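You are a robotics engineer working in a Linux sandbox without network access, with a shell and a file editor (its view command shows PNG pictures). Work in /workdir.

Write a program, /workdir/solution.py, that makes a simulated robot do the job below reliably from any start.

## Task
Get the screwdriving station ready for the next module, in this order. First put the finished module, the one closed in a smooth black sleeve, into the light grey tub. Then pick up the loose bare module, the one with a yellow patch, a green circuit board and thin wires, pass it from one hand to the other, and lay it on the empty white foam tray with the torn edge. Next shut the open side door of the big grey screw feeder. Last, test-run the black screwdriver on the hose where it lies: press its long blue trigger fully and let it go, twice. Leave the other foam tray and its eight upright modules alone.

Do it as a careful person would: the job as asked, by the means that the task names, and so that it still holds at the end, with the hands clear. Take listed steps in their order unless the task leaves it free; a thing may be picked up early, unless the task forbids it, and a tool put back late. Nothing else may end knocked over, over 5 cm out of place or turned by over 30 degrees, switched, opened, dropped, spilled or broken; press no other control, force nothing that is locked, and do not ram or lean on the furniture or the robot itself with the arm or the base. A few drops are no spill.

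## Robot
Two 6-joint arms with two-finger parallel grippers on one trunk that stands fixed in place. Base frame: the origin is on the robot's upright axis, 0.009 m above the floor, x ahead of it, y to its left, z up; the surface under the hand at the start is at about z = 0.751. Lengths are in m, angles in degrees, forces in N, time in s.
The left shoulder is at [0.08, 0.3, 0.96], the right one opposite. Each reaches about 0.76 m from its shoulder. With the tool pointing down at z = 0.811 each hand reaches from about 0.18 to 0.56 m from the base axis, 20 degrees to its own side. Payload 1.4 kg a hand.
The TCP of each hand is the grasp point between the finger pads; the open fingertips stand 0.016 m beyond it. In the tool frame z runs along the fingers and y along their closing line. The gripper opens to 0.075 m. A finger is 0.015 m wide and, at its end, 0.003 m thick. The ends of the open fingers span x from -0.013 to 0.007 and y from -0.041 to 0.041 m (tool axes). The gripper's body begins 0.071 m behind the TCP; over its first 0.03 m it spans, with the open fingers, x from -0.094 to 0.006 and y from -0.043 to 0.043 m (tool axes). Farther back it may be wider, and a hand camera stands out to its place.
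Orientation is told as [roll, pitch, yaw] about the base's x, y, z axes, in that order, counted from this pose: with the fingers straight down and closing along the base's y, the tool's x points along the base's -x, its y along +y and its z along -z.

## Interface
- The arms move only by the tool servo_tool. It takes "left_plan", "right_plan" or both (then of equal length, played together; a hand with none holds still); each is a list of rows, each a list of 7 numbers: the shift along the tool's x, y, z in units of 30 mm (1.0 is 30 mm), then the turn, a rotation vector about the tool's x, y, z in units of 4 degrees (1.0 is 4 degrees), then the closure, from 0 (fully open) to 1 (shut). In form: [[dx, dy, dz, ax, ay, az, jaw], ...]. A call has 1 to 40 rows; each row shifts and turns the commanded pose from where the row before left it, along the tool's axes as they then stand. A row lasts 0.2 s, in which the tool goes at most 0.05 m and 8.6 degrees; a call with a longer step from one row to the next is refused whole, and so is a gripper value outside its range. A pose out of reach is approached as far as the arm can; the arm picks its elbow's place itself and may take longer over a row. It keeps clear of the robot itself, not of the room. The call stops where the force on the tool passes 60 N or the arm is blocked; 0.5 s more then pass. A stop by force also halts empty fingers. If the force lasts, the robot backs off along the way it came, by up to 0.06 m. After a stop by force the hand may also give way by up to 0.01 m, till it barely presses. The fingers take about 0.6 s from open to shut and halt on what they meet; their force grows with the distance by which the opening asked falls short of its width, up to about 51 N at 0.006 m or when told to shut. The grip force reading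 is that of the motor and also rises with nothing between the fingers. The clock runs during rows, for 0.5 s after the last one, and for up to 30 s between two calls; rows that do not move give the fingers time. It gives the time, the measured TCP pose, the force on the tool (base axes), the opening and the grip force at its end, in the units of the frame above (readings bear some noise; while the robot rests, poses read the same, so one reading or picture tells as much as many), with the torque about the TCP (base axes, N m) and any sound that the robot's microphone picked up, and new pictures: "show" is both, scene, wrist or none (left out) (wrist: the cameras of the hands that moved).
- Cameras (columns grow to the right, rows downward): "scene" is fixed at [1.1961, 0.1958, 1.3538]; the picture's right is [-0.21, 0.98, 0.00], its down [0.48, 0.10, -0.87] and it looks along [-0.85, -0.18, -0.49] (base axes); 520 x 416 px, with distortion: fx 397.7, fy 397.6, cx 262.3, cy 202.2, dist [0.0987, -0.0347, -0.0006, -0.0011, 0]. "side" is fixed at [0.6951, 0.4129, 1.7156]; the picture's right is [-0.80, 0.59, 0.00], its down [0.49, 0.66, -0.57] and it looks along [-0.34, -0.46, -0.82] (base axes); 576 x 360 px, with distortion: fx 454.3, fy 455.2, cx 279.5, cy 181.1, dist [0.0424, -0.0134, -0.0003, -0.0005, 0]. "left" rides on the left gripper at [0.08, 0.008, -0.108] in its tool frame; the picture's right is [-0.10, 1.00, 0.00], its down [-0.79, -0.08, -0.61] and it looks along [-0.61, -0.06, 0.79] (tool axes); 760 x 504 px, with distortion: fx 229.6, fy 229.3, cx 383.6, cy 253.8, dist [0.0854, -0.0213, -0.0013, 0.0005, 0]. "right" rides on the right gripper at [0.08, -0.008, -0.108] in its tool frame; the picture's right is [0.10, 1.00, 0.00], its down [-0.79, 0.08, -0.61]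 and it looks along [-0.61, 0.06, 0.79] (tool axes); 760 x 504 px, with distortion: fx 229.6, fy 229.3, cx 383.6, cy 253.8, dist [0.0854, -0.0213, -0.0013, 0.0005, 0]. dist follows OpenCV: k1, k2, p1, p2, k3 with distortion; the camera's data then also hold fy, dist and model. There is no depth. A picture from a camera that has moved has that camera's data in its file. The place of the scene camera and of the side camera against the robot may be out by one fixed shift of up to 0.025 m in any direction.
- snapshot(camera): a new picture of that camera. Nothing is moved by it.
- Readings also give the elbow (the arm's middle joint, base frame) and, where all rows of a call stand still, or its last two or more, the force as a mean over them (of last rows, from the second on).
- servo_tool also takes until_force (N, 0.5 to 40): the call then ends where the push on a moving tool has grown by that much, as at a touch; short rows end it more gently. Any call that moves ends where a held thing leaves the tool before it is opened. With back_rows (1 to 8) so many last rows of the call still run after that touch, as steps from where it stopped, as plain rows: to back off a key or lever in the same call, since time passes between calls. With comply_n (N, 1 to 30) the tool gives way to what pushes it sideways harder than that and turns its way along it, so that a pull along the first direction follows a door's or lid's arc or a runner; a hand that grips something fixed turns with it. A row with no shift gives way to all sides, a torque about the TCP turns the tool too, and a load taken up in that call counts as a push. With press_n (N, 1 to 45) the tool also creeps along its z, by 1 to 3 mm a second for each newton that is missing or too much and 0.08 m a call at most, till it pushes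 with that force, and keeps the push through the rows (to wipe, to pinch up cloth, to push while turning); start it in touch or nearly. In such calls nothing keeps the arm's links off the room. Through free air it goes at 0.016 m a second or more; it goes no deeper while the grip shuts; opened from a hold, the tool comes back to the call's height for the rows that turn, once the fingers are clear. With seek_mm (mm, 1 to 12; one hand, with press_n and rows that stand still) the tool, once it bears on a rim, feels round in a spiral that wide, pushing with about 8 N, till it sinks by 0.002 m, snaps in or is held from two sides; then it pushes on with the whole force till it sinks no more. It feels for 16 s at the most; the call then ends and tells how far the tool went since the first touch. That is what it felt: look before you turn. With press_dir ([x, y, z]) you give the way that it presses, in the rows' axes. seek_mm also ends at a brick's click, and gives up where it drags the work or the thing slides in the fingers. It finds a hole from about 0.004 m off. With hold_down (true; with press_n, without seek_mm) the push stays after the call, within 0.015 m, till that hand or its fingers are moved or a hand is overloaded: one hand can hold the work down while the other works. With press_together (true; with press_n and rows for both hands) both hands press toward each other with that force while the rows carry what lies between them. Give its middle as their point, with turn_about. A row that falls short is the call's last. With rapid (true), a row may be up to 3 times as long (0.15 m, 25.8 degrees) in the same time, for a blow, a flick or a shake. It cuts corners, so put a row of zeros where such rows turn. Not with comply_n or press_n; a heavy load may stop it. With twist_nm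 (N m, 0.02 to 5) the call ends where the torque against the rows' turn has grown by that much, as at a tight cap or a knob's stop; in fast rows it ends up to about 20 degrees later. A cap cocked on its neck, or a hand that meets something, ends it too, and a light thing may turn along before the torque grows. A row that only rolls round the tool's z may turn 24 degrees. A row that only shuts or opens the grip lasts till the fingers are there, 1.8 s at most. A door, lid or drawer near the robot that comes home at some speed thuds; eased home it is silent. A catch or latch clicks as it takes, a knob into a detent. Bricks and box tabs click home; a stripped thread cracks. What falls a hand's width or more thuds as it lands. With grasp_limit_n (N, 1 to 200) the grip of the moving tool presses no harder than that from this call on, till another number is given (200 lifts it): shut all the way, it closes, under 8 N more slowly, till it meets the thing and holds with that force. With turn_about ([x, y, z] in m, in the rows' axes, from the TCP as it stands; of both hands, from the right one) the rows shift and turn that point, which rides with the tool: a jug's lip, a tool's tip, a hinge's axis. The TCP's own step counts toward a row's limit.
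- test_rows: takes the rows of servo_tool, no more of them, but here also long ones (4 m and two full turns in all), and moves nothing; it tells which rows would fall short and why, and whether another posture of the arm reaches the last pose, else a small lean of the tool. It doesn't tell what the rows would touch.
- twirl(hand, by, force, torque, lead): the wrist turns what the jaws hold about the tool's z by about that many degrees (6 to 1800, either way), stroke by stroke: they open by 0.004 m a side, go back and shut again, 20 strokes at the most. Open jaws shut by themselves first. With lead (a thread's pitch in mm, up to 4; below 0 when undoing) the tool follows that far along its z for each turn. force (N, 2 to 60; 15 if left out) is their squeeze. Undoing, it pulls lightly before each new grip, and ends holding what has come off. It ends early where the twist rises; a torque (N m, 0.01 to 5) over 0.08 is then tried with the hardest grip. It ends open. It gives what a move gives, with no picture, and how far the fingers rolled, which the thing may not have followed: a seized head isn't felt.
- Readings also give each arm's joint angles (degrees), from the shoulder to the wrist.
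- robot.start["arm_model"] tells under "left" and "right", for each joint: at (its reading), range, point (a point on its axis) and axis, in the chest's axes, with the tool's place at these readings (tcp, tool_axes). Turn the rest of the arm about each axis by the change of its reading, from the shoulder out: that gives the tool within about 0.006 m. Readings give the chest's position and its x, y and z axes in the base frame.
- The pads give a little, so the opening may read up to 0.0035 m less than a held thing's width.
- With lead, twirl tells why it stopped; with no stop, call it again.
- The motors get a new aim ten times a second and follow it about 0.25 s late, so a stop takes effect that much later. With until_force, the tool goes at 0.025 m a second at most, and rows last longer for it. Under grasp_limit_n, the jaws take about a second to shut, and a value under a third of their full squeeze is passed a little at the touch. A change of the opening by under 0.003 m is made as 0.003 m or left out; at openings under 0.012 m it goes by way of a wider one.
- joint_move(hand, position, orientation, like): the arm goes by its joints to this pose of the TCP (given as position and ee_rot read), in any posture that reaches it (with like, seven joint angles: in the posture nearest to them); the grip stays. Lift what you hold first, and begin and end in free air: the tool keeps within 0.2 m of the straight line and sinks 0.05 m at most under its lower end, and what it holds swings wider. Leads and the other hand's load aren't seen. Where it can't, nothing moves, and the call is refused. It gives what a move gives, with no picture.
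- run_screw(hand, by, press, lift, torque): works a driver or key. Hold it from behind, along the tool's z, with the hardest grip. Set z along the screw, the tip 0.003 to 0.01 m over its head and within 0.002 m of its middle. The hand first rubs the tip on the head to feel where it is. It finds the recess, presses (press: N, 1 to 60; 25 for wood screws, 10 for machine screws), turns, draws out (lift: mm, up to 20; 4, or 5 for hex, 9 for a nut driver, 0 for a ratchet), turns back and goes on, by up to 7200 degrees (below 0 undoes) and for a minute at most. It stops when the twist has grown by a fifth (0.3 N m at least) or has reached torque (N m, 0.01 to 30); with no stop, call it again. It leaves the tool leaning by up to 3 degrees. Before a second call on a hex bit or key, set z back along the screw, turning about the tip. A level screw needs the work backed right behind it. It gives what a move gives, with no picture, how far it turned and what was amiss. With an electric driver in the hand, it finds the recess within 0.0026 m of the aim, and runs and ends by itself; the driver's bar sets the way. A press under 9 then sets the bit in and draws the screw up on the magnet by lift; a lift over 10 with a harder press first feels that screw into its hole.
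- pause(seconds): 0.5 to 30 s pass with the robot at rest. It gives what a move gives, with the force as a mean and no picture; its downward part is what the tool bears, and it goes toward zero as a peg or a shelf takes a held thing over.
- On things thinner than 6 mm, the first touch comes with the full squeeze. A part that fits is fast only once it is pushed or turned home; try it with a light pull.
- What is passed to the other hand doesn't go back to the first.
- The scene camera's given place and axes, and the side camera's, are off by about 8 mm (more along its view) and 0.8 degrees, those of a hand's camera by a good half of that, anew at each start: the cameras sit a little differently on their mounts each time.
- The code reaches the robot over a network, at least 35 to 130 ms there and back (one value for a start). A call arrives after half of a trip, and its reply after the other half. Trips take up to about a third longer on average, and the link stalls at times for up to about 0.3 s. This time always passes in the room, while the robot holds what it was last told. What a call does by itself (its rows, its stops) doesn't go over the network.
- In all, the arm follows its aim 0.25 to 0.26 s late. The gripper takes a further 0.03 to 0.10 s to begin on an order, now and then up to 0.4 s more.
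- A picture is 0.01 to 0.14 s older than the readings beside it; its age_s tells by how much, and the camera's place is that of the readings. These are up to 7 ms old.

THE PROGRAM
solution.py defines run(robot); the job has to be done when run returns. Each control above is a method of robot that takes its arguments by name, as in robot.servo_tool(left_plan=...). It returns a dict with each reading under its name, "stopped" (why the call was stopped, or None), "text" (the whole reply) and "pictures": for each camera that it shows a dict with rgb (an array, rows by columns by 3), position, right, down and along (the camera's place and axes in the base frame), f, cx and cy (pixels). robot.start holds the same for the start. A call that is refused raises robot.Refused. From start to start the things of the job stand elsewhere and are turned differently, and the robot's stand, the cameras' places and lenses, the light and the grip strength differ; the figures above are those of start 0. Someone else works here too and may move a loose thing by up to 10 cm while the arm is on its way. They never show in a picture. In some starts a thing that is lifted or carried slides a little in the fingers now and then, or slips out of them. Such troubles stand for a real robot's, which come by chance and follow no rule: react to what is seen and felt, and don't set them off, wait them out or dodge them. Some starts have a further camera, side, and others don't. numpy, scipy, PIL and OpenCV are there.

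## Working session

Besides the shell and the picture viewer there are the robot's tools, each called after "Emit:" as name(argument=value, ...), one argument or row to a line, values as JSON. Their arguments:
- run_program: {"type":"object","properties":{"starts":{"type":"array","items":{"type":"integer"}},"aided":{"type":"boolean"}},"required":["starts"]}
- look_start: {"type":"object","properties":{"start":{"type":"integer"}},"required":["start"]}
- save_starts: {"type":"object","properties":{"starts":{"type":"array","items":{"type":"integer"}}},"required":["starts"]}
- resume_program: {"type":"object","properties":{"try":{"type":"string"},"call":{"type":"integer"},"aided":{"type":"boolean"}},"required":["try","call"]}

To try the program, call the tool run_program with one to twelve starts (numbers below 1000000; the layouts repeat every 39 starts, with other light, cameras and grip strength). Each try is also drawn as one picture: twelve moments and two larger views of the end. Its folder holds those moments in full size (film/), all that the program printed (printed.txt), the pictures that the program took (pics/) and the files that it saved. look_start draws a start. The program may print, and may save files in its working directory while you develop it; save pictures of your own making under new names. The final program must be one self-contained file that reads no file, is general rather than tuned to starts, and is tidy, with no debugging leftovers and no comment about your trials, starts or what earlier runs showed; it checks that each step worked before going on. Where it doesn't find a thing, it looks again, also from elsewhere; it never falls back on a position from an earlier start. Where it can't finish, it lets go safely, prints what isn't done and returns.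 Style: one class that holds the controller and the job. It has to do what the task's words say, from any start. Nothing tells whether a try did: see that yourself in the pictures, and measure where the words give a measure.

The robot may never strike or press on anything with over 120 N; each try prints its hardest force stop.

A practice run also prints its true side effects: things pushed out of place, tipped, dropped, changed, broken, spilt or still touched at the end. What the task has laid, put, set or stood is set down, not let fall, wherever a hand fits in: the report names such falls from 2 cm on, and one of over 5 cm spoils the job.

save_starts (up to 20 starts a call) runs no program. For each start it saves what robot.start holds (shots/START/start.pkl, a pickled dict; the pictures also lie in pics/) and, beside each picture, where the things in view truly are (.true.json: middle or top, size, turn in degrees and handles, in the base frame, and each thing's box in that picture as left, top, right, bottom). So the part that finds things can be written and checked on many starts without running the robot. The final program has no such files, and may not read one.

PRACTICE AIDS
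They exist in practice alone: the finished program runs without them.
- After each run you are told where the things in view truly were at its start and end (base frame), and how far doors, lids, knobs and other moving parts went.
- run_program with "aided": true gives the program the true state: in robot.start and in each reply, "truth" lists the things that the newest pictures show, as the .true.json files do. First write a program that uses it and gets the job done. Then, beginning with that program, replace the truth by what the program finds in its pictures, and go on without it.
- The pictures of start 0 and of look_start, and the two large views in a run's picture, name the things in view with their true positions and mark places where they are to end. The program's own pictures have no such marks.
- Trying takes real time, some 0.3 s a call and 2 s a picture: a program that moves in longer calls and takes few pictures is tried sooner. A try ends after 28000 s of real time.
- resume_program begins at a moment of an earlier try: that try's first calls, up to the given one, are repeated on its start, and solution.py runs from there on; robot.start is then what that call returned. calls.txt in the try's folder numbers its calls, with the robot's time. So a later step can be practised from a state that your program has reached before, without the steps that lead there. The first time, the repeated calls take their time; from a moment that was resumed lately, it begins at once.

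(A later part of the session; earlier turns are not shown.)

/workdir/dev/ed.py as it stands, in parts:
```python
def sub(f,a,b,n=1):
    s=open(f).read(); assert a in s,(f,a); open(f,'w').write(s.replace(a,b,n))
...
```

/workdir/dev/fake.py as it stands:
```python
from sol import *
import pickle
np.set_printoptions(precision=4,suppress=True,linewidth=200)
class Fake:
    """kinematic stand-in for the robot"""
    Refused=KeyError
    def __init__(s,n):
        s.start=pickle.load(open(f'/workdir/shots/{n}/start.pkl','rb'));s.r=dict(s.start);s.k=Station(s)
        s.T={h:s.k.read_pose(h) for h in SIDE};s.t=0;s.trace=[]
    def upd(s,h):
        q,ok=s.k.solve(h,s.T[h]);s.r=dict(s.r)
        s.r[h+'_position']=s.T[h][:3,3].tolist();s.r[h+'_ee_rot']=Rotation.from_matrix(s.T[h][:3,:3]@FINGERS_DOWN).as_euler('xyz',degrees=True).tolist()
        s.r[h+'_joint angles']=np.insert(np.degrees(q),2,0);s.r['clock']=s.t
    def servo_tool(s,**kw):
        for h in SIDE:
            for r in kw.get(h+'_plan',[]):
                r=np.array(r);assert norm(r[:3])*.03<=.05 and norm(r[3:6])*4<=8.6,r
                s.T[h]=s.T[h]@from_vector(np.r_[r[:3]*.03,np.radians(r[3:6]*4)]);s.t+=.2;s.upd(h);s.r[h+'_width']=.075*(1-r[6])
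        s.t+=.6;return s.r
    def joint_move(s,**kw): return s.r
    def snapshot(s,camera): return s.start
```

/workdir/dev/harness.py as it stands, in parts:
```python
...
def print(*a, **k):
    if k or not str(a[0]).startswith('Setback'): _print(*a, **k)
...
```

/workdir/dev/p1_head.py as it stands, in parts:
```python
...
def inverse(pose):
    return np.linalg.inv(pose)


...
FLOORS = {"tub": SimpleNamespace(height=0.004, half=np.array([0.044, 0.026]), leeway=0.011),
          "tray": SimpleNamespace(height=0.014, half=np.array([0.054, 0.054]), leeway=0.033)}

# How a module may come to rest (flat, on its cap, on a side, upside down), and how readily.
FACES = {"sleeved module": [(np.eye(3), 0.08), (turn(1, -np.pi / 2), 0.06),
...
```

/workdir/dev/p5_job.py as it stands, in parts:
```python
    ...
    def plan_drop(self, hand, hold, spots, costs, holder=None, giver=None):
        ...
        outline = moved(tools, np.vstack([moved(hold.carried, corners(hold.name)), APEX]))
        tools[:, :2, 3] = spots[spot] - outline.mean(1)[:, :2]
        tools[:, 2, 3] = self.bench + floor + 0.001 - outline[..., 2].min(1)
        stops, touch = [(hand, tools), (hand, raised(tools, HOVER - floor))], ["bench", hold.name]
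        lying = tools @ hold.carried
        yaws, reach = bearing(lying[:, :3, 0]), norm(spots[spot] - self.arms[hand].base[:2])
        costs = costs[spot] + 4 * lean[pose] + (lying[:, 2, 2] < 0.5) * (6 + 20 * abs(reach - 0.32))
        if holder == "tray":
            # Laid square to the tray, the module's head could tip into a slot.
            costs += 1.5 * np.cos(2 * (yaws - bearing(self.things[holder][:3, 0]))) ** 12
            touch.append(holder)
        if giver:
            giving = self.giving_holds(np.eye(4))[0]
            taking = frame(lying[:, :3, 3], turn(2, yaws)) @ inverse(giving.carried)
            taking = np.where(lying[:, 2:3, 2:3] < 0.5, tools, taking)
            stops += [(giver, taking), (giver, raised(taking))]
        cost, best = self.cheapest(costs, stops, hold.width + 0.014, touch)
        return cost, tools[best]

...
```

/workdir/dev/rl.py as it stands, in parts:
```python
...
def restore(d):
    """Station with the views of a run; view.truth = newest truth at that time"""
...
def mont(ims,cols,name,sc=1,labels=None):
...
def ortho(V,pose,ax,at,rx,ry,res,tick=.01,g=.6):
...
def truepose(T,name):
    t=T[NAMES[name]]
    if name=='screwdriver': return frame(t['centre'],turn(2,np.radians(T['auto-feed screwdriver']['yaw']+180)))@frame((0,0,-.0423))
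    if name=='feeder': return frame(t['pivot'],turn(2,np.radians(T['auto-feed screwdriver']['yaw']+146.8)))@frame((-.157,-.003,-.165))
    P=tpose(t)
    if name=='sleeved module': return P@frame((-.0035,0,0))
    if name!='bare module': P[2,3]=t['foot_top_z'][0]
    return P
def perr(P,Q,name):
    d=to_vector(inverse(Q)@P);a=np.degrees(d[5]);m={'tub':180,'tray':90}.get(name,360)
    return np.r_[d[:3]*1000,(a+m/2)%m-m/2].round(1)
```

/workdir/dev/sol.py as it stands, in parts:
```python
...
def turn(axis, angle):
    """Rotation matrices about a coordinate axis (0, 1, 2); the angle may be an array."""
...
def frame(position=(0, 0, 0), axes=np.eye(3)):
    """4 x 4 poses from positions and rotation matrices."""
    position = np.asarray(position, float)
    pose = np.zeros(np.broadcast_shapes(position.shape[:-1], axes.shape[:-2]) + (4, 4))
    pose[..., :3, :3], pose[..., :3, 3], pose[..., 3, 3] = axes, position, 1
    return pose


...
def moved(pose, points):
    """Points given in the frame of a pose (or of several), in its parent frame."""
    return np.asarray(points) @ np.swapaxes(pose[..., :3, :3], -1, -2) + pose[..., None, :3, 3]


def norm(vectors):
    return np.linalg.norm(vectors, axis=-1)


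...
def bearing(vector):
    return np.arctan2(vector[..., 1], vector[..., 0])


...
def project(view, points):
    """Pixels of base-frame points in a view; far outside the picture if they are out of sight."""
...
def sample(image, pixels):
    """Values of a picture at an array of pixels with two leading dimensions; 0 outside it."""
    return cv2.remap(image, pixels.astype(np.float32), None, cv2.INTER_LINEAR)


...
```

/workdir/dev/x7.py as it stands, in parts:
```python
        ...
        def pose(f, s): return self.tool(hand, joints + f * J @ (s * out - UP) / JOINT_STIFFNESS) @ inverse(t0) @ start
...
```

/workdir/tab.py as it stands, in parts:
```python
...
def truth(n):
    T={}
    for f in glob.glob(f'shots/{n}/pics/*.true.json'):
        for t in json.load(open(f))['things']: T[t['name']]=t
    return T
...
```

```bash
cd /workdir/dev; sed -n 1,60p harness.py | cut -c1-170; echo ----; sed -n 1,40p marv.py | cut -c1-170; echo ----; cat offall.sh; sed -n 1,40p off.py | cut -c1-170
```

```text
# ======== dev harness
import pickle, time, traceback
def say(*a):
    with np.printoptions(precision=4, suppress=True, linewidth=200):
        print(*a, file=open('say.txt', 'a'))
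_print = print
def print(*a, **k):
    if k or not str(a[0]).startswith('Setback'): _print(*a, **k)
class Rec:
    def __init__(s, robot):
        s.r = robot; s.start = robot.start; s.Refused = robot.Refused; s.log = []; s.add('start', {}, robot.start)
    def add(s, name, kw, r):
        r = dict(r)
        if r.get('pictures'):
            r['pictures'] = {k: {a: (cv2.imencode('.png', b[:, :, ::-1])[1] if a == 'rgb' else b) for a, b in p.items()} for k, p in r['pictures'].items()}
        st = [f.name for f in traceback.extract_stack()[:-2] if f.name not in ('<module>',)]
        s.log.append((name, r, kw, st[-7:]))
    def __getattr__(s, name):
        def call(**kw):
            try: r = getattr(s.r, name)(**kw)
            except s.Refused as e:
                say('REFUSED', name, e); s.add(name, kw, {'refused': str(e)}); raise
            s.add(name, kw, r); return r
        return call
def run(robot):
    rec = Rec(robot); st = Station(rec); t = time.process_time()
    try: main(st, rec)
    finally:
        pickle.dump(rec.log, open('log.pkl', 'wb'))
        pickle.dump(dict(arms=st.arms, bench=st.bench, things=st.things, solids=st.solids, moved_at=st.moved_at, matches=st.matches, views=[{k: (np.packbits(x) if k in ('
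----
import pickle,numpy as np
R={};[R.update(pickle.load(open(f'/tmp/mar{k}.pkl','rb'))) for k in(0,1)];print(len(R))
for k,v in R.items():
    if any(isinstance(x,str) for x in v): print(k,[x for x in v if isinstance(x,str)])
for name in ('screwdriver','feeder','tray','tub','sleeved module','bare module'):
    rows=[(k.split('start')[1],x) for k,v in R.items() for x in v if x[1]==name];print(name)
    cols={'merit':lambda x:x[2],'lead':lambda x:x[3],'-err':lambda x:-x[5]}
    for j in range(len(rows[0][1][4])): cols[f'part{j}']=lambda x,j=j:x[4][j]
    for c,f in cols.items():
        s=sorted(rows,key=lambda r:f(r[1]));print('   ',c,'med',f(s[len(s)//2][1]),' '.join(f'{f(x)}({k})' for k,x in s[:5]))
for name in ('feeder','tray','tub','sleeved module','bare module'):
    th=.74 if 'module' in name or name=='tub' else .88
    rows=sorted(((round(x[2]+th-x[3],2),k.split('start')[1]) for k,v in R.items() for x in v if x[1]==name),reverse=True)
    print('FALSE',name,' '.join(f'{a}({b})' for a,b in rows[:6]))
----
export OMP_NUM_THREADS=1 OPENBLAS_NUM_THREADS=1; (timeout 560 python3 off.py $1 $3 > /tmp/o1 2>&1 &  timeout 560 python3 off.py $2 $3 > /tmp/o0 2>&1; wait); grep -h -E "Setback|Not done|Error" /tmp/o0 /tmp/o1 | cut -c1-400; cat /tmp/o? | wc -l
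from fake import *
from rl import truepose, NAMES
import sys,os,time
os.chdir('/workdir');sys.path.insert(0,'/workdir');from tab import truth
class Off(Station):
    def __init__(s,n,seed=0):
        super().__init__(Fake(n));T=s.T=truth(n);s.bench=T['pass tub']['foot_top_z'][0];s.out=[];s.angle=np.radians(T['separator door']['now']);s.ming=1;s.maxz=0
        R=np.random.default_rng(n+100*seed)
        for k in SHAPES: s.note(k,truepose(T,k))
        if seed:
            for k in HOLDERS:
                for _ in range(50):
                    P=frame(turn(2,R.uniform(0,7))[:,0]*R.uniform(.05,.1))@s.things[k]@frame(axes=turn(2,R.uniform(-3,3)))
                    if s.room(P[None,:2,3],k).min()>.05 and P[0,3]>.2: s.note(k,P);break
        if 'FLIP' in os.environ:
            k='bare module';s.note(k,s.things[k]@frame(axes=FACES[k][int(os.environ['FLIP'])][0]));s.moved_at[k]=1
            k='sleeved module';s.note(k,s.things[k]@frame(axes=FACES[k][1+n%2][0]));s.moved_at[k]=1
            if n%3==0: s.receiver='left'
        for h in SIDE: s.slide(h,s.parking(h,0))
    def survey(s): s.solids['door']=[block(*DOOR_SWEEP,s.things['feeder']@HINGE)];return True
    def look(s,h):
        v=SimpleNamespace(pose=s.tool(h)@s.arms[h].mount);s.views.append(v);return v
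    def locate(s,name,closely=True):
        if name in HOLDERS and s.moved_at[name]:
            P=s.things[name];k=abs(P[2,:3]).argmax();u=P[:3,k]*np.sign(P[2,k]);P=frame(P[:3,3],Rotation.align_vectors([UP],[u])[0].as_matrix()@P[:3,:3])
            P[2,3]+=s.bench-moved(P,corners(name))[:,2].min();s.note(name,P)
            if P[2,2]<.5: s.out.append('up%s'%P[2,:3].round())
        if getattr(s,'looks',0): s.look_at(s.mark(name));s.look_at(s.mark(name))
    def confirm(s,h,n): s.look(h);return np.eye(4)
    def is_holding(s,h): return True
    def fit(s,parts,views,seeds,*a): return seeds[0],1
    def grip(s,h,hold):
        s.set_fingers(h,hold.width);s.arms[h].load=hold;s.solids.pop(hold.name,None);s.out.append(f'{h[0].upper()}{hold.width*1000:.0f}/{s.tilt(h)}')
    def tilt(s,h): return round(np.degrees(np.arccos(-s.tool(h)[2,2])))
    def unload(s,h):
        n=s.arms[h].load.name;super().unload(h);s.out.append('drop/%d(%d)'%(s.tilt(h),1000*norm((s.things[n]-s.things[HOLDERS[n]])[:2,3])))
    def nudge_toward(s,*a): s.out.append('NUDGE');super().nudge_toward(*a)
    def see_door(s):
        if s.door_pushes: s.angle=0
        F=s.things['feeder']
```

```bash
cd /workdir/dev && cat rl.py | cut -c1-220; sed -n 946,957p ../solution.py; sed -n 728,732p ../solution.py
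```

```text
import pickle,glob,sys,os
from sol import *
np.set_printoptions(precision=4,suppress=True,linewidth=200)
def rdir(d): return sorted(glob.glob(f'/workdir/runs/{d}'))[-1] if glob.glob(f'/workdir/runs/{d}') else sorted(glob.glob(f'/workdir/runs/{d}*'))[-1]
def log(d): return pickle.load(open(rdir(d)+'/log.pkl','rb'))
def dec(r):
    r=dict(r)
    if r.get('pictures'): r['pictures']={k:{**p,'rgb':np.ascontiguousarray(cv2.imdecode(p['rgb'],1)[:,:,::-1])} for k,p in r['pictures'].items()}
    return r
def tr(r): return {t['name']:t for t in r.get('truth',[])}
def restore(d):
    """Station with the views of a run; view.truth = newest truth at that time"""
    L=log(d);S=pickle.load(open(rdir(d)+'/state.pkl','rb'))
    st=Station(SimpleNamespace(start=dec(L[0][1]),Refused=KeyError));st.L=L
    st.arms,st.bench,st.things,st.solids,st.matches=S['arms'],S['bench'],S['things'],S['solids'],S['matches']
    T={};k=0
    for i,(n,r,kw,_) in enumerate(L):
        T.update(tr(r))
        if n=='snapshot' and kw['camera'] in SIDE and k<len(S['views']):
            v=SimpleNamespace(**S['views'][k]);k+=1;v.rgb=dec(r)['pictures'][kw['camera']]['rgb'];H,W=v.rgb.shape[:2]
            for m in('free','mat'): setattr(v,m,np.unpackbits(getattr(v,m))[:H*W].reshape(H,W))
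            v.evidence=None;v.truth=dict(T);v.call=i;st.views.append(v)
    st.truth=T
    return st
def mont(ims,cols,name,sc=1,labels=None):
    ims=[cv2.resize(i,None,fx=sc,fy=sc,interpolation=cv2.INTER_CUBIC if sc>1 else cv2.INTER_AREA) for i in ims]
    H=max(i.shape[0] for i in ims);W=max(i.shape[1] for i in ims)
    out=np.zeros((H*((len(ims)+cols-1)//cols),W*cols,3),np.uint8)
    for k,i in enumerate(ims):
        if i.ndim==2: i=np.dstack([i]*3)
        i=np.ascontiguousarray(i)
        if labels is not None: cv2.putText(i,str(labels[k]),(3,14),0,0.45,(255,255,0),1,cv2.LINE_AA)
        out[k//cols*H:k//cols*H+i.shape[0],k%cols*W:k%cols*W+i.shape[1]]=i
    cv2.imwrite('/workdir/v/'+name+'.png',out[:,:,::-1])
def zoom(v,c,half,px=300,up=None):
    """virtual pinhole view aimed at c"""
    z=c-v.pose[:3,3];D=norm(z);z=z/D;x=np.cross(z,UP);x/=norm(x);y=np.cross(z,x)
    w=SimpleNamespace(pose=frame(v.pose[:3,3],np.c_[x,y,z]),dist=np.zeros(5),focal=np.ones(2)*px/2*D/half,centre=np.ones(2)*(px-1)/2)
    g=np.dstack(np.meshgrid(np.arange(px),np.arange(px)));g=(g-w.centre)/w.focal*D
    w.rgb=cv2.remap(v.rgb,project(v,c+g[...,:1]*x+g[...,1:]*y).astype(np.float32),None,cv2.INTER_CUBIC)
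    return w
def drawbox(im,v,pose,lo,hi,col=(255,0,255)):
    P=moved(pose,np.array(list(product(*zip(lo,hi)))))
    for a in range(8):
        for b in (1,2,4):
            if not a&b: cv2.polylines(im,[(project(v,np.linspace(P[a],P[a|b],12))*16).astype(np.int32)],False,col,1,cv2.LINE_AA,4)
def tpose(t): return frame(t['centre'],turn(2,np.radians(t['yaw'])))
def gam(im,g=.6): return ((im/255.)**g*255).astype(np.uint8)
def ortho(V,pose,ax,at,rx,ry,res,tick=.01,g=.6):
    a,b=np.meshgrid(np.arange(rx[0],rx[1],res),np.arange(ry[1],ry[0],-res))
    P=np.zeros(a.shape+(3,));o=[k for k in range(3) if k!=ax];P[...,o[0]]=a;P[...,o[1]]=b;P[...,ax]=at
    P=P@pose[:3,:3].T+pose[:3,3];S=0;W=1e-6
    for v in V:
        p=project(v,P).astype(np.float32);w=cv2.remap(v.free.astype(np.float32),p,None,1)[...,None]
        S=S+w*cv2.remap(v.rgb,p,None,cv2.INTER_CUBIC);W=W+w
    im=gam(S/W,g);ov=im.copy()
    for x in np.arange(np.ceil(rx[0]/tick),rx[1]/tick):
        u=int((x*tick-rx[0])/res);cv2.line(ov,(u,0),(u,9999),(0,255,255));cv2.putText(im,'%d'%round(x*tick*1000),(u-8,10),0,.35,(255,255,0));cv2.putText(ov,'%d'%round(x*tick*1000),(u-8,10),0,.35,(255,255,0))
    for y in np.arange(np.ceil(ry[0]/tick),ry[1]/tick):
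        u=int((ry[1]-y*tick)/res);cv2.line(ov,(0,u),(9999,u),(0,255,255));cv2.putText(im,'%d'%round(y*tick*1000),(0,u),0,.35,(255,255,0));cv2.putText(ov,'%d'%round(y*tick*1000),(0,u),0,.35,(255,255,0))
    return cv2.addWeighted(im,.75,ov,.25,0)
def nearest(st,name,k=5):
    C=[]
    for v in st.views:
        t=v.truth[name];c=np.array(t['centre']);p=project(v,c).astype(int)
        if 40<p[0]<720 and 40<p[1]<480 and v.free[p[1],p[0]]: C.append((norm(c-v.pose[:3,3]),v))
    return [v for _,v in sorted(C,key=lambda a:a[0])[:k]]

NAMES={'sleeved module':'sleeved module','bare module':'electronics module','tub':'pass tub','tray':'torn foam tray','screwdriver':'screwdriver trigger','feeder':'separator door'}
def truepose(T,name):
    t=T[NAMES[name]]
    if name=='screwdriver': return frame(t['centre'],turn(2,np.radians(T['auto-feed screwdriver']['yaw']+180)))@frame((0,0,-.0423))
    if name=='feeder': return frame(t['pivot'],turn(2,np.radians(T['auto-feed screwdriver']['yaw']+146.8)))@frame((-.157,-.003,-.165))
    P=tpose(t)
    if name=='sleeved module': return P@frame((-.0035,0,0))
    if name!='bare module': P[2,3]=t['foot_top_z'][0]
    return P
def perr(P,Q,name):
    d=to_vector(inverse(Q)@P);a=np.degrees(d[5]);m={'tub':180,'tray':90}.get(name,360)
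    return np.r_[d[:3]*1000,(a+m/2)%m-m/2].round(1)
    def overhead(self, views, colour, height):
        """The views' joint evidence of a colour at a height over the bench, on the grid."""
        total, weights = 0, 0.02
        for view in views:
            both = np.dstack([self.evidence(view, colour) / 100, view.free]).astype(np.float32)
            value, seen = cv2.split(self.from_above(view, both, height))
            rise = abs(view.pose[2, 3] - self.bench - height) + 0.05
            steep = rise / np.hypot(rise, norm(GRID - view.pose[:2, 3]))
            total, weights = total + steep * value, weights + steep * seen
        return total / weights

    @staticmethod
    def from_above(self, view, image, height=0.0):
        """A view's picture, or one derived from it, laid on the grid at a height over the bench."""
        level = np.full(GRID.shape[:2], self.bench + height)
        return sample(image, project(view, np.dstack([GRID, level])))
```

```bash
cd /workdir/dev && cat > pock.py <<'E'
from rl import *
ims=[];lab=[]
for d in ('040_start3073','040_start3053','040_start3092','040_start3014','040_start3056','040_start3029'):
    st=restore(d);T=truepose(st.truth,'tray');P=st.things['tray']
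    k=round((bearing(T[:3,0])-bearing(P[:3,0]))/(np.pi/2));P=P@frame(axes=turn(2,k*np.pi/2))
    c=P[:3,3]+(0,0,.014);C=[]
    for v in st.views:
        p=project(v,moved(P,np.array([(x,y,.014) for x in(-.06,0,.06) for y in(-.06,0,.06)])))
        if (sample(v.free,p)>0).all(): q=v.pose[:3,3]-c;C.append((norm(q)**2/q[2],id(v),v))
    v=min(C)[2]
    ims.append(ortho([v],P,2,.014,(-.08,.08),(-.08,.08),.0004,tick=.02,g=1.6));lab.append('')
    print(d,st.truth['torn foam tray']['size'],perr(P,T,'tray'))
mont(ims,3,'pock')
E
python3 pock.py
```

```text
Traceback (most recent call last):
  File "/workdir/dev/pock.py", line 9, in <module>
    if (sample(v.free,p)>0).all(): q=v.pose[:3,3]-c;C.append((norm(q)**2/q[2],id(v),v))
        ~~~~~~^^^^^^^^^^
  File "/workdir/dev/sol.py", line 158, in sample
    return cv2.remap(image, pixels.astype(np.float32), None, cv2.INTER_LINEAR)
           ~~~~~~~~~^^^^^^^^^^^^^^^^^^^^^^^^^^^^^^^^^^^^^^^^^^^^^^^^^^^^^^^^^^
cv2.error: OpenCV(4.12.0) /io/opencv/modules/imgproc/src/imgwarp.cpp:1821: error: (-215:Assertion failed) ((map1.type() == CV_32FC2 || map1.type() == CV_16SC2) && map2.empty()) || (map1.type() == CV_32FC1 && map2.type() == CV_32FC1) in function 'remap'
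```

View /workdir/v/pock.png

```text
The path /workdir/v/pock.png does not exist. Please provide a valid path.
```

```bash
cd /workdir/dev && sed -i 's/sample(v.free,p)/sample(v.free,p[None])/' pock.py && python3 pock.py
```

```text
040_start3073 [0.134, 0.144, 0.014] [-3.7 10.8  2.  -0.4]
040_start3053 [0.134, 0.144, 0.014] [-2.7  8.5  1.1 -1. ]
040_start3092 [0.134, 0.144, 0.014] [-3.6  8.1  0.9  0.3]
040_start3014 [0.134, 0.144, 0.014] [-4.5  5.2  1.8  0.1]
040_start3056 [0.134, 0.144, 0.014] [-1.6  4.6  1.4 -0.9]
040_start3029 [0.134, 0.144, 0.014] [-5.3  4.6  3.5  0. ]
```

View /workdir/v/pock.png

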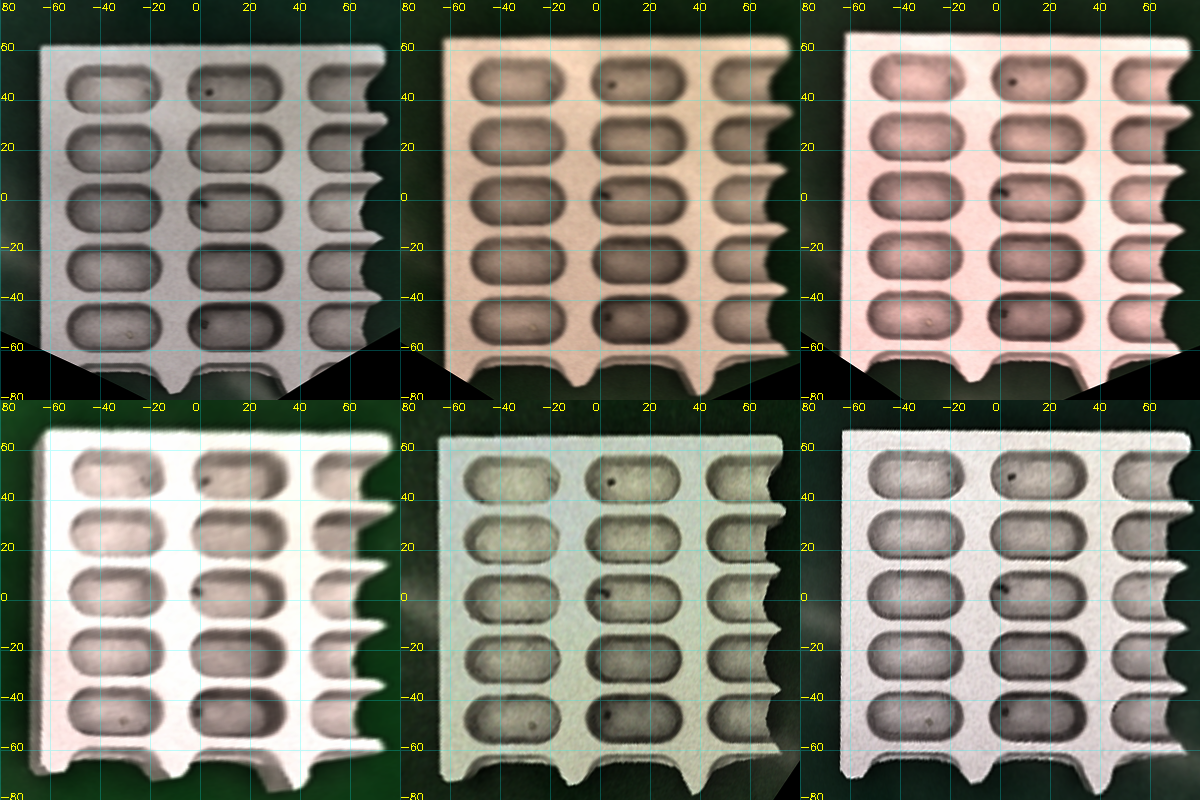

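```bash
cd /workdir/dev && cat > ends.py <<'E'
import numpy as np
D='''242517 .751 .085 .781 -13 .761 .069 .765 48
466503 .699 .049 .787 -34 .685 .037 .771 -58
646647 .639 -.037 .791 -22 .626 -.049 .775 -94
610036 .668 .13 .79 -34 .667 .128 .775 93
842886 .675 .157 .789 -4 .663 .154 .773 -128
231585 .691 .035 .789 -28 .685 .033 .774 93
343606 .731 -.074 .78 0 .758 -.078 .764 113
465673 .608 -.059 .783 -39 .604 -.068 .768 9
868313 .701 -.004 .786 -21 .693 .001 .77 -157
209378 .705 .104 .777 -29 .692 .097 .761 -69
217447 .738 .143 .791 -16 .729 .129 .775 -49
944338 .503 .613 .789 19 .495 .593 .773 -13
899428 .731 .285 .777 11 .733 .276 .761 63
833581 .599 .036 .779 -20 .596 .036 .764 114
759527 .531 .161 .792 53 .539 .148 .776 20
652186 .706 -.002 .776 -35 .694 -.004 .76 -96
204225 .747 .143 .79 -21 .745 .139 .776 91
744363 .67 .016 .789 12 .67 0 .773 36
410717 .689 .062 .788 -39 .684 .06 .773 73
395100 .641 -.003 .775 -32 .628 -.009 .759 -76
162103 .764 .175 .776 -19 .761 .174 .76 125
265388 .711 .017 .79 -25 .71 .012 .774 -80
504189 .667 .015 .791 26 .658 .001 .775 -90
869616 .683 .003 .78 31 .673 -.006 .765 -111
922400 .666 .502 .791 21 .668 .49 .775 -5
764932 .643 -.148 .776 10 .631 -.158 .76 -98
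965504 .706 -.088 .786 12 .697 -.099 .77 -98
232128 .714 .021 .781 -26 .722 .014 .758 85
804458 .656 -.03 .785 44 .656 -.048 .769 -10
153065 .691 .296 .78 -6 .68 .282 .764 -41
864948 .686 .136 .782 -1 .675 .124 .766 -58'''
R=[]
for l in D.split('\n'):
    s,x,y,z,a,X,Y,Z,A=map(float,l.split());e=lambda d:np.exp(1j*np.radians(d))
    cap=(((x-X)+1j*(y-Y))*1000-29*e(a))/e(A)-(-3.5+6j)
    off=(a-A)%180-90;db=min((cap.real-c for c in(-34,15)),key=abs);s_=np.sign((e(a)/e(A)).imag)
    da=((cap.imag+12)%24-12)*s_
    R.append((abs(off),f'{s:.0f} dz {1000*(z-Z):.0f} off {off:+.0f} cap ({cap.real:+.0f},{cap.imag:+.0f}) from pocket: along {db:+.0f} across {da:+.0f}'))
for _,t in sorted(R)[:18]: print(t)
E
python3 ends.py
```

```text
646647 dz 16 off -18 cap (-18,-21) from pocket: along +16 across +3
764932 dz 16 off +18 cap (+1,-23) from pocket: along -14 across +1
965504 dz 16 off +20 cap (+1,-26) from pocket: along -14 across -2
232128 dz 23 off -21 cap (+20,+30) from pocket: along +5 across -6
204225 dz 14 off -22 cap (+18,+19) from pocket: along +3 across +5
410717 dz 15 off -22 cap (+18,+17) from pocket: along +3 across +7
343606 dz 16 off -23 cap (+29,+44) from pocket: along +14 across +4
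504189 dz 16 off +26 cap (+2,-23) from pocket: along -13 across +1
242517 dz 16 off +29 cap (-5,+38) from pocket: along -20 across +10
652186 dz 16 off -29 cap (-14,-20) from pocket: along +20 across +4
231585 dz 15 off -31 cap (+20,+13) from pocket: along +5 across +11
864948 dz 16 off -33 cap (-17,-15) from pocket: along +17 across +9
842886 dz 16 off +34 cap (+10,-22) from pocket: along -5 across +2
265388 dz 16 off -35 cap (-18,-28) from pocket: along +16 across -4
804458 dz 16 off -36 cap (-17,-12) from pocket: along +17 across -12
610036 dz 15 off -37 cap (+23,+16) from pocket: along +8 across +8
899428 dz 16 off +38 cap (-7,+23) from pocket: along -22 across +1
465673 dz 15 off +42 cap (-11,+24) from pocket: along +23 across +0
```

```bash
cd /workdir/dev && cat ed.py; grep -n "def moved" -A5 p1_head.py; grep -n "^CAP\|^APEX\|^HEAD\|^TRIGGER_END" -B3 -A1 p1_head.py; sed -n 1161,1163p ../solution.py; sed -n 494,523p ../solution.py
```

```text
def sub(f,a,b,n=1):
    s=open(f).read(); assert a in s,(f,a); open(f,'w').write(s.replace(a,b,n))
def between(f,a,b,new):
    s=open(f).read(); i=s.index(a); j=s.index(b,i+1) if b else len(s); open(f,'w').write(s[:i]+new+s[j:])
82:def moved(pose, points):
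83-    """Points given in the frame of a pose (or of several), in its parent frame."""
84-    return np.asarray(points) @ np.swapaxes(pose[..., :3, :3], -1, -2) + pose[..., None, :3, 3]
85-
86-
87-def norm(vectors):
23-BACKLASH = np.radians([0.12, 0.04, 0.02, 0, 0.07, 0.04])
24-JOINT_STIFFNESS = np.array([80, 80, 80, 10, 10, 10])
25-HARDEST_PUSH = 45
26:HEADINGS = np.radians(np.arange(0, 360, 10))
27-SKEWS = np.radians([0, -8, 8, -16, 16, -24, 24])
--
41-FINGER_OUTLINE = np.array([[6.5, 9.3, -14.4], [6.5, 6.2, -0.5], [6.5, 2.8, 15.6], [6.2, 0, 15.4],
42-                           [-3.7, 0, 15.6], [-21.8, 0, -6.3]]) / 1000
43-FINGERTIP = np.array([0.0065, 0.0015, 0.016])
44:APEX = FINGERTIP * (1, 0, 1)
45-TIP_MIDDLE, TIP_HALF = np.array([[0.0015, 0, 0.016], [0.005, 0.003, 0]])
--
277-DOOR_BOXES = [((-124, -5, 164), (3, -2, 262)), ((-116, -2, 217), (-100, 21, 233))]
278-KNOB = (-0.107, 0.011, 0.224)
279-
280:TRIGGER_END = (0.026, 0, 0.044)
281-
    def mark(self, name):
        return moved(self.things[name], np.array([SHAPES[name].mark[1]]) / 1000)[0]

    def cheapest(self, costs, stops, opening=None, touch=(), least=0.002, parked=None):
        """The cost and the number of the best choice; the cost is infinite if none will do.

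        Each stop gives a hand and its tool's pose for every choice. It must be in reach and
        clear, and costs more the nearer it comes to a joint's limit, to an obstacle or to a
        posture in which the arm was stopped. After setbacks chance has a say, so that the same
        thing isn't tried again and again.
        """
        postures, costs = [], costs + 0.25 * len(self.setbacks) * self.random.random(len(costs))
        if parked is None:
            parked = not self.arms[OTHER[stops[0][0]]].load
        for hand, poses in stops:
            arm, (joints, reached) = self.arms[hand], self.solve(hand, poses)
            spare = np.minimum(joints - arm.low, arm.high - joints).min(-1)
            costs = np.where(reached, costs + np.exp(-spare / 0.2) / len(stops), np.inf)
            for snag in arm.snags:
                costs = costs + 3 * np.exp(-(norm(joints - snag) / 0.3) ** 2)
            postures.append((hand, joints))
        order, best = np.argsort(costs), (np.inf, 0)
        for batch in np.split(order, range(40, len(order), 40))[:50]:
            if costs[batch[0]] + 0.3 >= best[0]:
                break
            gap = np.min([self.clearance(hand, joints[batch], opening, touch, parked)
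                          for hand, joints in postures], 0) - least
            total = np.where(gap > 0, costs[batch] + np.exp(-gap / 0.008), np.inf)
            best = min(best, (total.min(), batch[total.argmin()]))
        return best

    # ---------------------------------------------------------------- motion
```

```bash
cd /workdir/dev && grep -n "could tip into a slot" p*.py && python3 - <<'E'
from ed import *
sub('p5_job.py','''            # Laid square to the tray, the module's head could tip into a slot.
            costs += 1.5 * np.cos(2 * (yaws - bearing(self.things[holder][:3, 0]))) ** 12
''','''            # Square to the tray and off its middle line, the module's cap could tip into a slot.
            laid = inverse(self.things[holder]) @ lying
            aside = np.minimum((moved(laid, [BARE_CAP])[:, 0, :2] / 0.006) ** 2, 3)
            costs += 1.5 * np.cos(2 * bearing(laid[:, :3, 0])) ** 12
            costs += (aside * laid[:, :2, 1] ** 8).sum(1)
''')
sub('p1_head.py','''leeway=0.033)}
''','''leeway=0.033)}
BARE_CAP = (-0.029, 0, 0)
''')
E
cp /tmp/o0 /tmp/prev0; cp /tmp/o1 /tmp/prev1; cat mk.sh; ./mk.sh; diff ../solution.py bak/solution_39tries.py; time bash offall.sh 0 1 0
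```

```text
p5_job.py:56:            # Laid square to the tray, the module's head could tip into a slot.
#!/bin/bash
# mk.sh experiment.py : builds ../solution.py with harness ; mk.sh : builds final
cd /workdir/dev
cat p?_*.py > sol.py
python3 - <<'PY'
import re
s = open('sol.py').read()
s = s.replace("    def trace(self, *words): pass\n\n", "")
s = re.sub(r"^ *self\.trace\(.*\n", "", s, flags=re.M)
open('final.py', 'w').write(s)
PY
if [ -n "$1" ]; then cat sol.py harness.py $1 > ../solution.py; else cp final.py ../solution.py; fi
python3 -m py_compile ../solution.py
268d267
< BARE_CAP = (-0.029, 0, 0)
1357,1361c1356,1357
<             # Square to the tray and off its middle line, the module's cap could tip into a slot.
<             laid = inverse(self.things[holder]) @ lying
<             aside = np.minimum((moved(laid, [BARE_CAP])[:, 0, :2] / 0.006) ** 2, 3)
<             costs += 1.5 * np.cos(2 * bearing(laid[:, :3, 0])) ** 12
<             costs += (aside * laid[:, :2, 1] ** 8).sum(1)
---
>             # Laid square to the tray, the module's head could tip into a slot.
>             costs += 1.5 * np.cos(2 * (yaws - bearing(self.things[holder][:3, 0]))) ** 12
78
real	1m10.260s
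user	2m14.489s
sys	0m2.156s
```

```bash
cd /workdir/dev; python3 - <<'E'
from ed import *
sub('off.py',"""    def nudge_toward(""","""        if n=='bare module':
            L=inverse(s.things['tray'])@s.things[n];k=abs(L[:2,1]).argmax();s.out.append('CAP%d/%d'%(abs((np.degrees(bearing(L[:3,0]))+45)%90-45),1000*abs(moved(L,[BARE_CAP])[0,k])))
    def nudge_toward(""")
E
bash offall.sh 0 1 0; head -2 /tmp/o1 | cut -c1-300; cat /tmp/o1 /tmp/o0 | grep -o "drop/[0-9]*([0-9]*) CAP[0-9/]*" | sed 's/drop\///' | awk -F'[()]' '$2<60' | sort -t P -k2 -n | tr '\n' ';'; echo; grep -c NUDGE /tmp/o1 /tmp/o0 /tmp/prev1 /tmp/prev0; for f in /tmp/o1 /tmp/o0 /tmp/prev1 /tmp/prev0; do grep -o "drop/" $f | wc -l; done
```

```text
78
0 L31/19 drop/19(1) L2/48 R34/65 drop/55(16) CAP14/0 d:L 0.21 [-80  90   0] 0.095 0.25 0.45 t:R 1.23 [ 0  0 90] z58 1s 
1 L31/19 drop/19(1) R34/10 drop/10(277) CAP11/190 L2/47 R34/65 drop/56(10) CAP18/0 d:L 0.65 [-80  90 -90] 0.095 0.19 0.45 t:R 1.23 [180   0 -90] z57 2s 
55(16) CAP14/0;55(10) CAP15/2;55(10) CAP15/2;55(5) CAP15/2;55(9) CAP16/0;55(17) CAP17/0;55(17) CAP17/0;55(9) CAP17/0;55(9) CAP17/0;55(9) CAP17/0;55(9) CAP17/0;55(9) CAP17/0;55(9) CAP17/0;55(9) CAP17/0;55(10) CAP18/0;55(10) CAP18/0;55(9) CAP18/0;55(9) CAP18/0;55(9) CAP18/0;55(9) CAP18/1;56(10) CAP18/0;56(9) CAP18/0;55(10) CAP19/0;55(10) CAP19/0;55(11) CAP19/3;55(11) CAP19/3;55(9) CAP19/0;56(9) CAP19/1;55(10) CAP20/0;55(10) CAP20/0;55(10) CAP20/0;55(10) CAP20/0;55(10) CAP20/1;55(11) CAP20/0;55(11) CAP20/0;55(9) CAP20/1;55(9) CAP20/1;55(9) CAP20/1;55(9) CAP20/1;55(10) CAP21/0;55(11) CAP21/3;55(11) CAP21/4;55(17) CAP21/1;55(17) CAP21/1;55(10) CAP22/15;55(9) CAP22/2;55(9) CAP22/2;55(10) CAP23/14;55(10) CAP23/2;55(10) CAP23/2;55(10) CAP24/2;55(10) CAP24/2;55(11) CAP24/4;55(10) CAP25/1;55(10) CAP25/2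;55(9) CAP25/3;55(9) CAP25/3;55(10) CAP26/2;55(10) CAP26/3;55(10) CAP26/3;55(10) CAP26/3;55(9) CAP26/3;55(9) CAP26/3;56(10) CAP26/3;55(10) CAP27/3;56(11) CAP27/2;55(9) CAP32/5;55(9) CAP32/6;55(12) CAP33/7;55(12) CAP33/7;55(9) CAP33/6;55(9) CAP33/6;55(10) CAP34/6;55(9) CAP34/7;55(10) CAP36/7;55(10) CAP40/19;55(10) CAP42/19;55(9) CAP42/28;
/tmp/o1:2
/tmp/o0:4
/tmp/prev1:2
/tmp/prev0:4
94
87
95
86
```

```bash
cd /workdir && python3 - <<'E'
import numpy as np,glob,re
used={int(re.search(r'start(\d+)',d).group(1)) for d in glob.glob('runs/*start*')}
R=np.random.default_rng(20270104);L=R.permutation(39)
S=[int(39*R.integers(2600,25000)+l) for l in L];assert not used&set(S)
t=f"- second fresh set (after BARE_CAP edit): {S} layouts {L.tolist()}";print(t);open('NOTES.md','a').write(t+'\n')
E
md5sum solution.py; awk 'length>100' solution.py | wc -l; grep -c trace solution.py
```

```text
- second fresh set (after BARE_CAP edit): [171115, 250185, 401715, 927842, 904890, 878688, 310471, 202045, 104608, 595309, 966944, 819191, 350048, 432370, 865258, 871653, 142162, 412629, 325528, 499799, 132945, 673792, 683261, 435589, 218388, 614776, 543455, 731880, 234824, 177515, 189108, 826122, 648620, 858342, 553178, 598554, 891890, 512819, 474904] layouts [22, 0, 15, 32, 12, 18, 31, 25, 10, 13, 17, 35, 23, 16, 4, 3, 7, 9, 34, 14, 33, 28, 20, 37, 27, 19, 29, 6, 5, 26, 36, 24, 11, 30, 2, 21, 38, 8, 1]
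d0dc08cc2052d7f916b97c42dea10a15  solution.py
0
0
```

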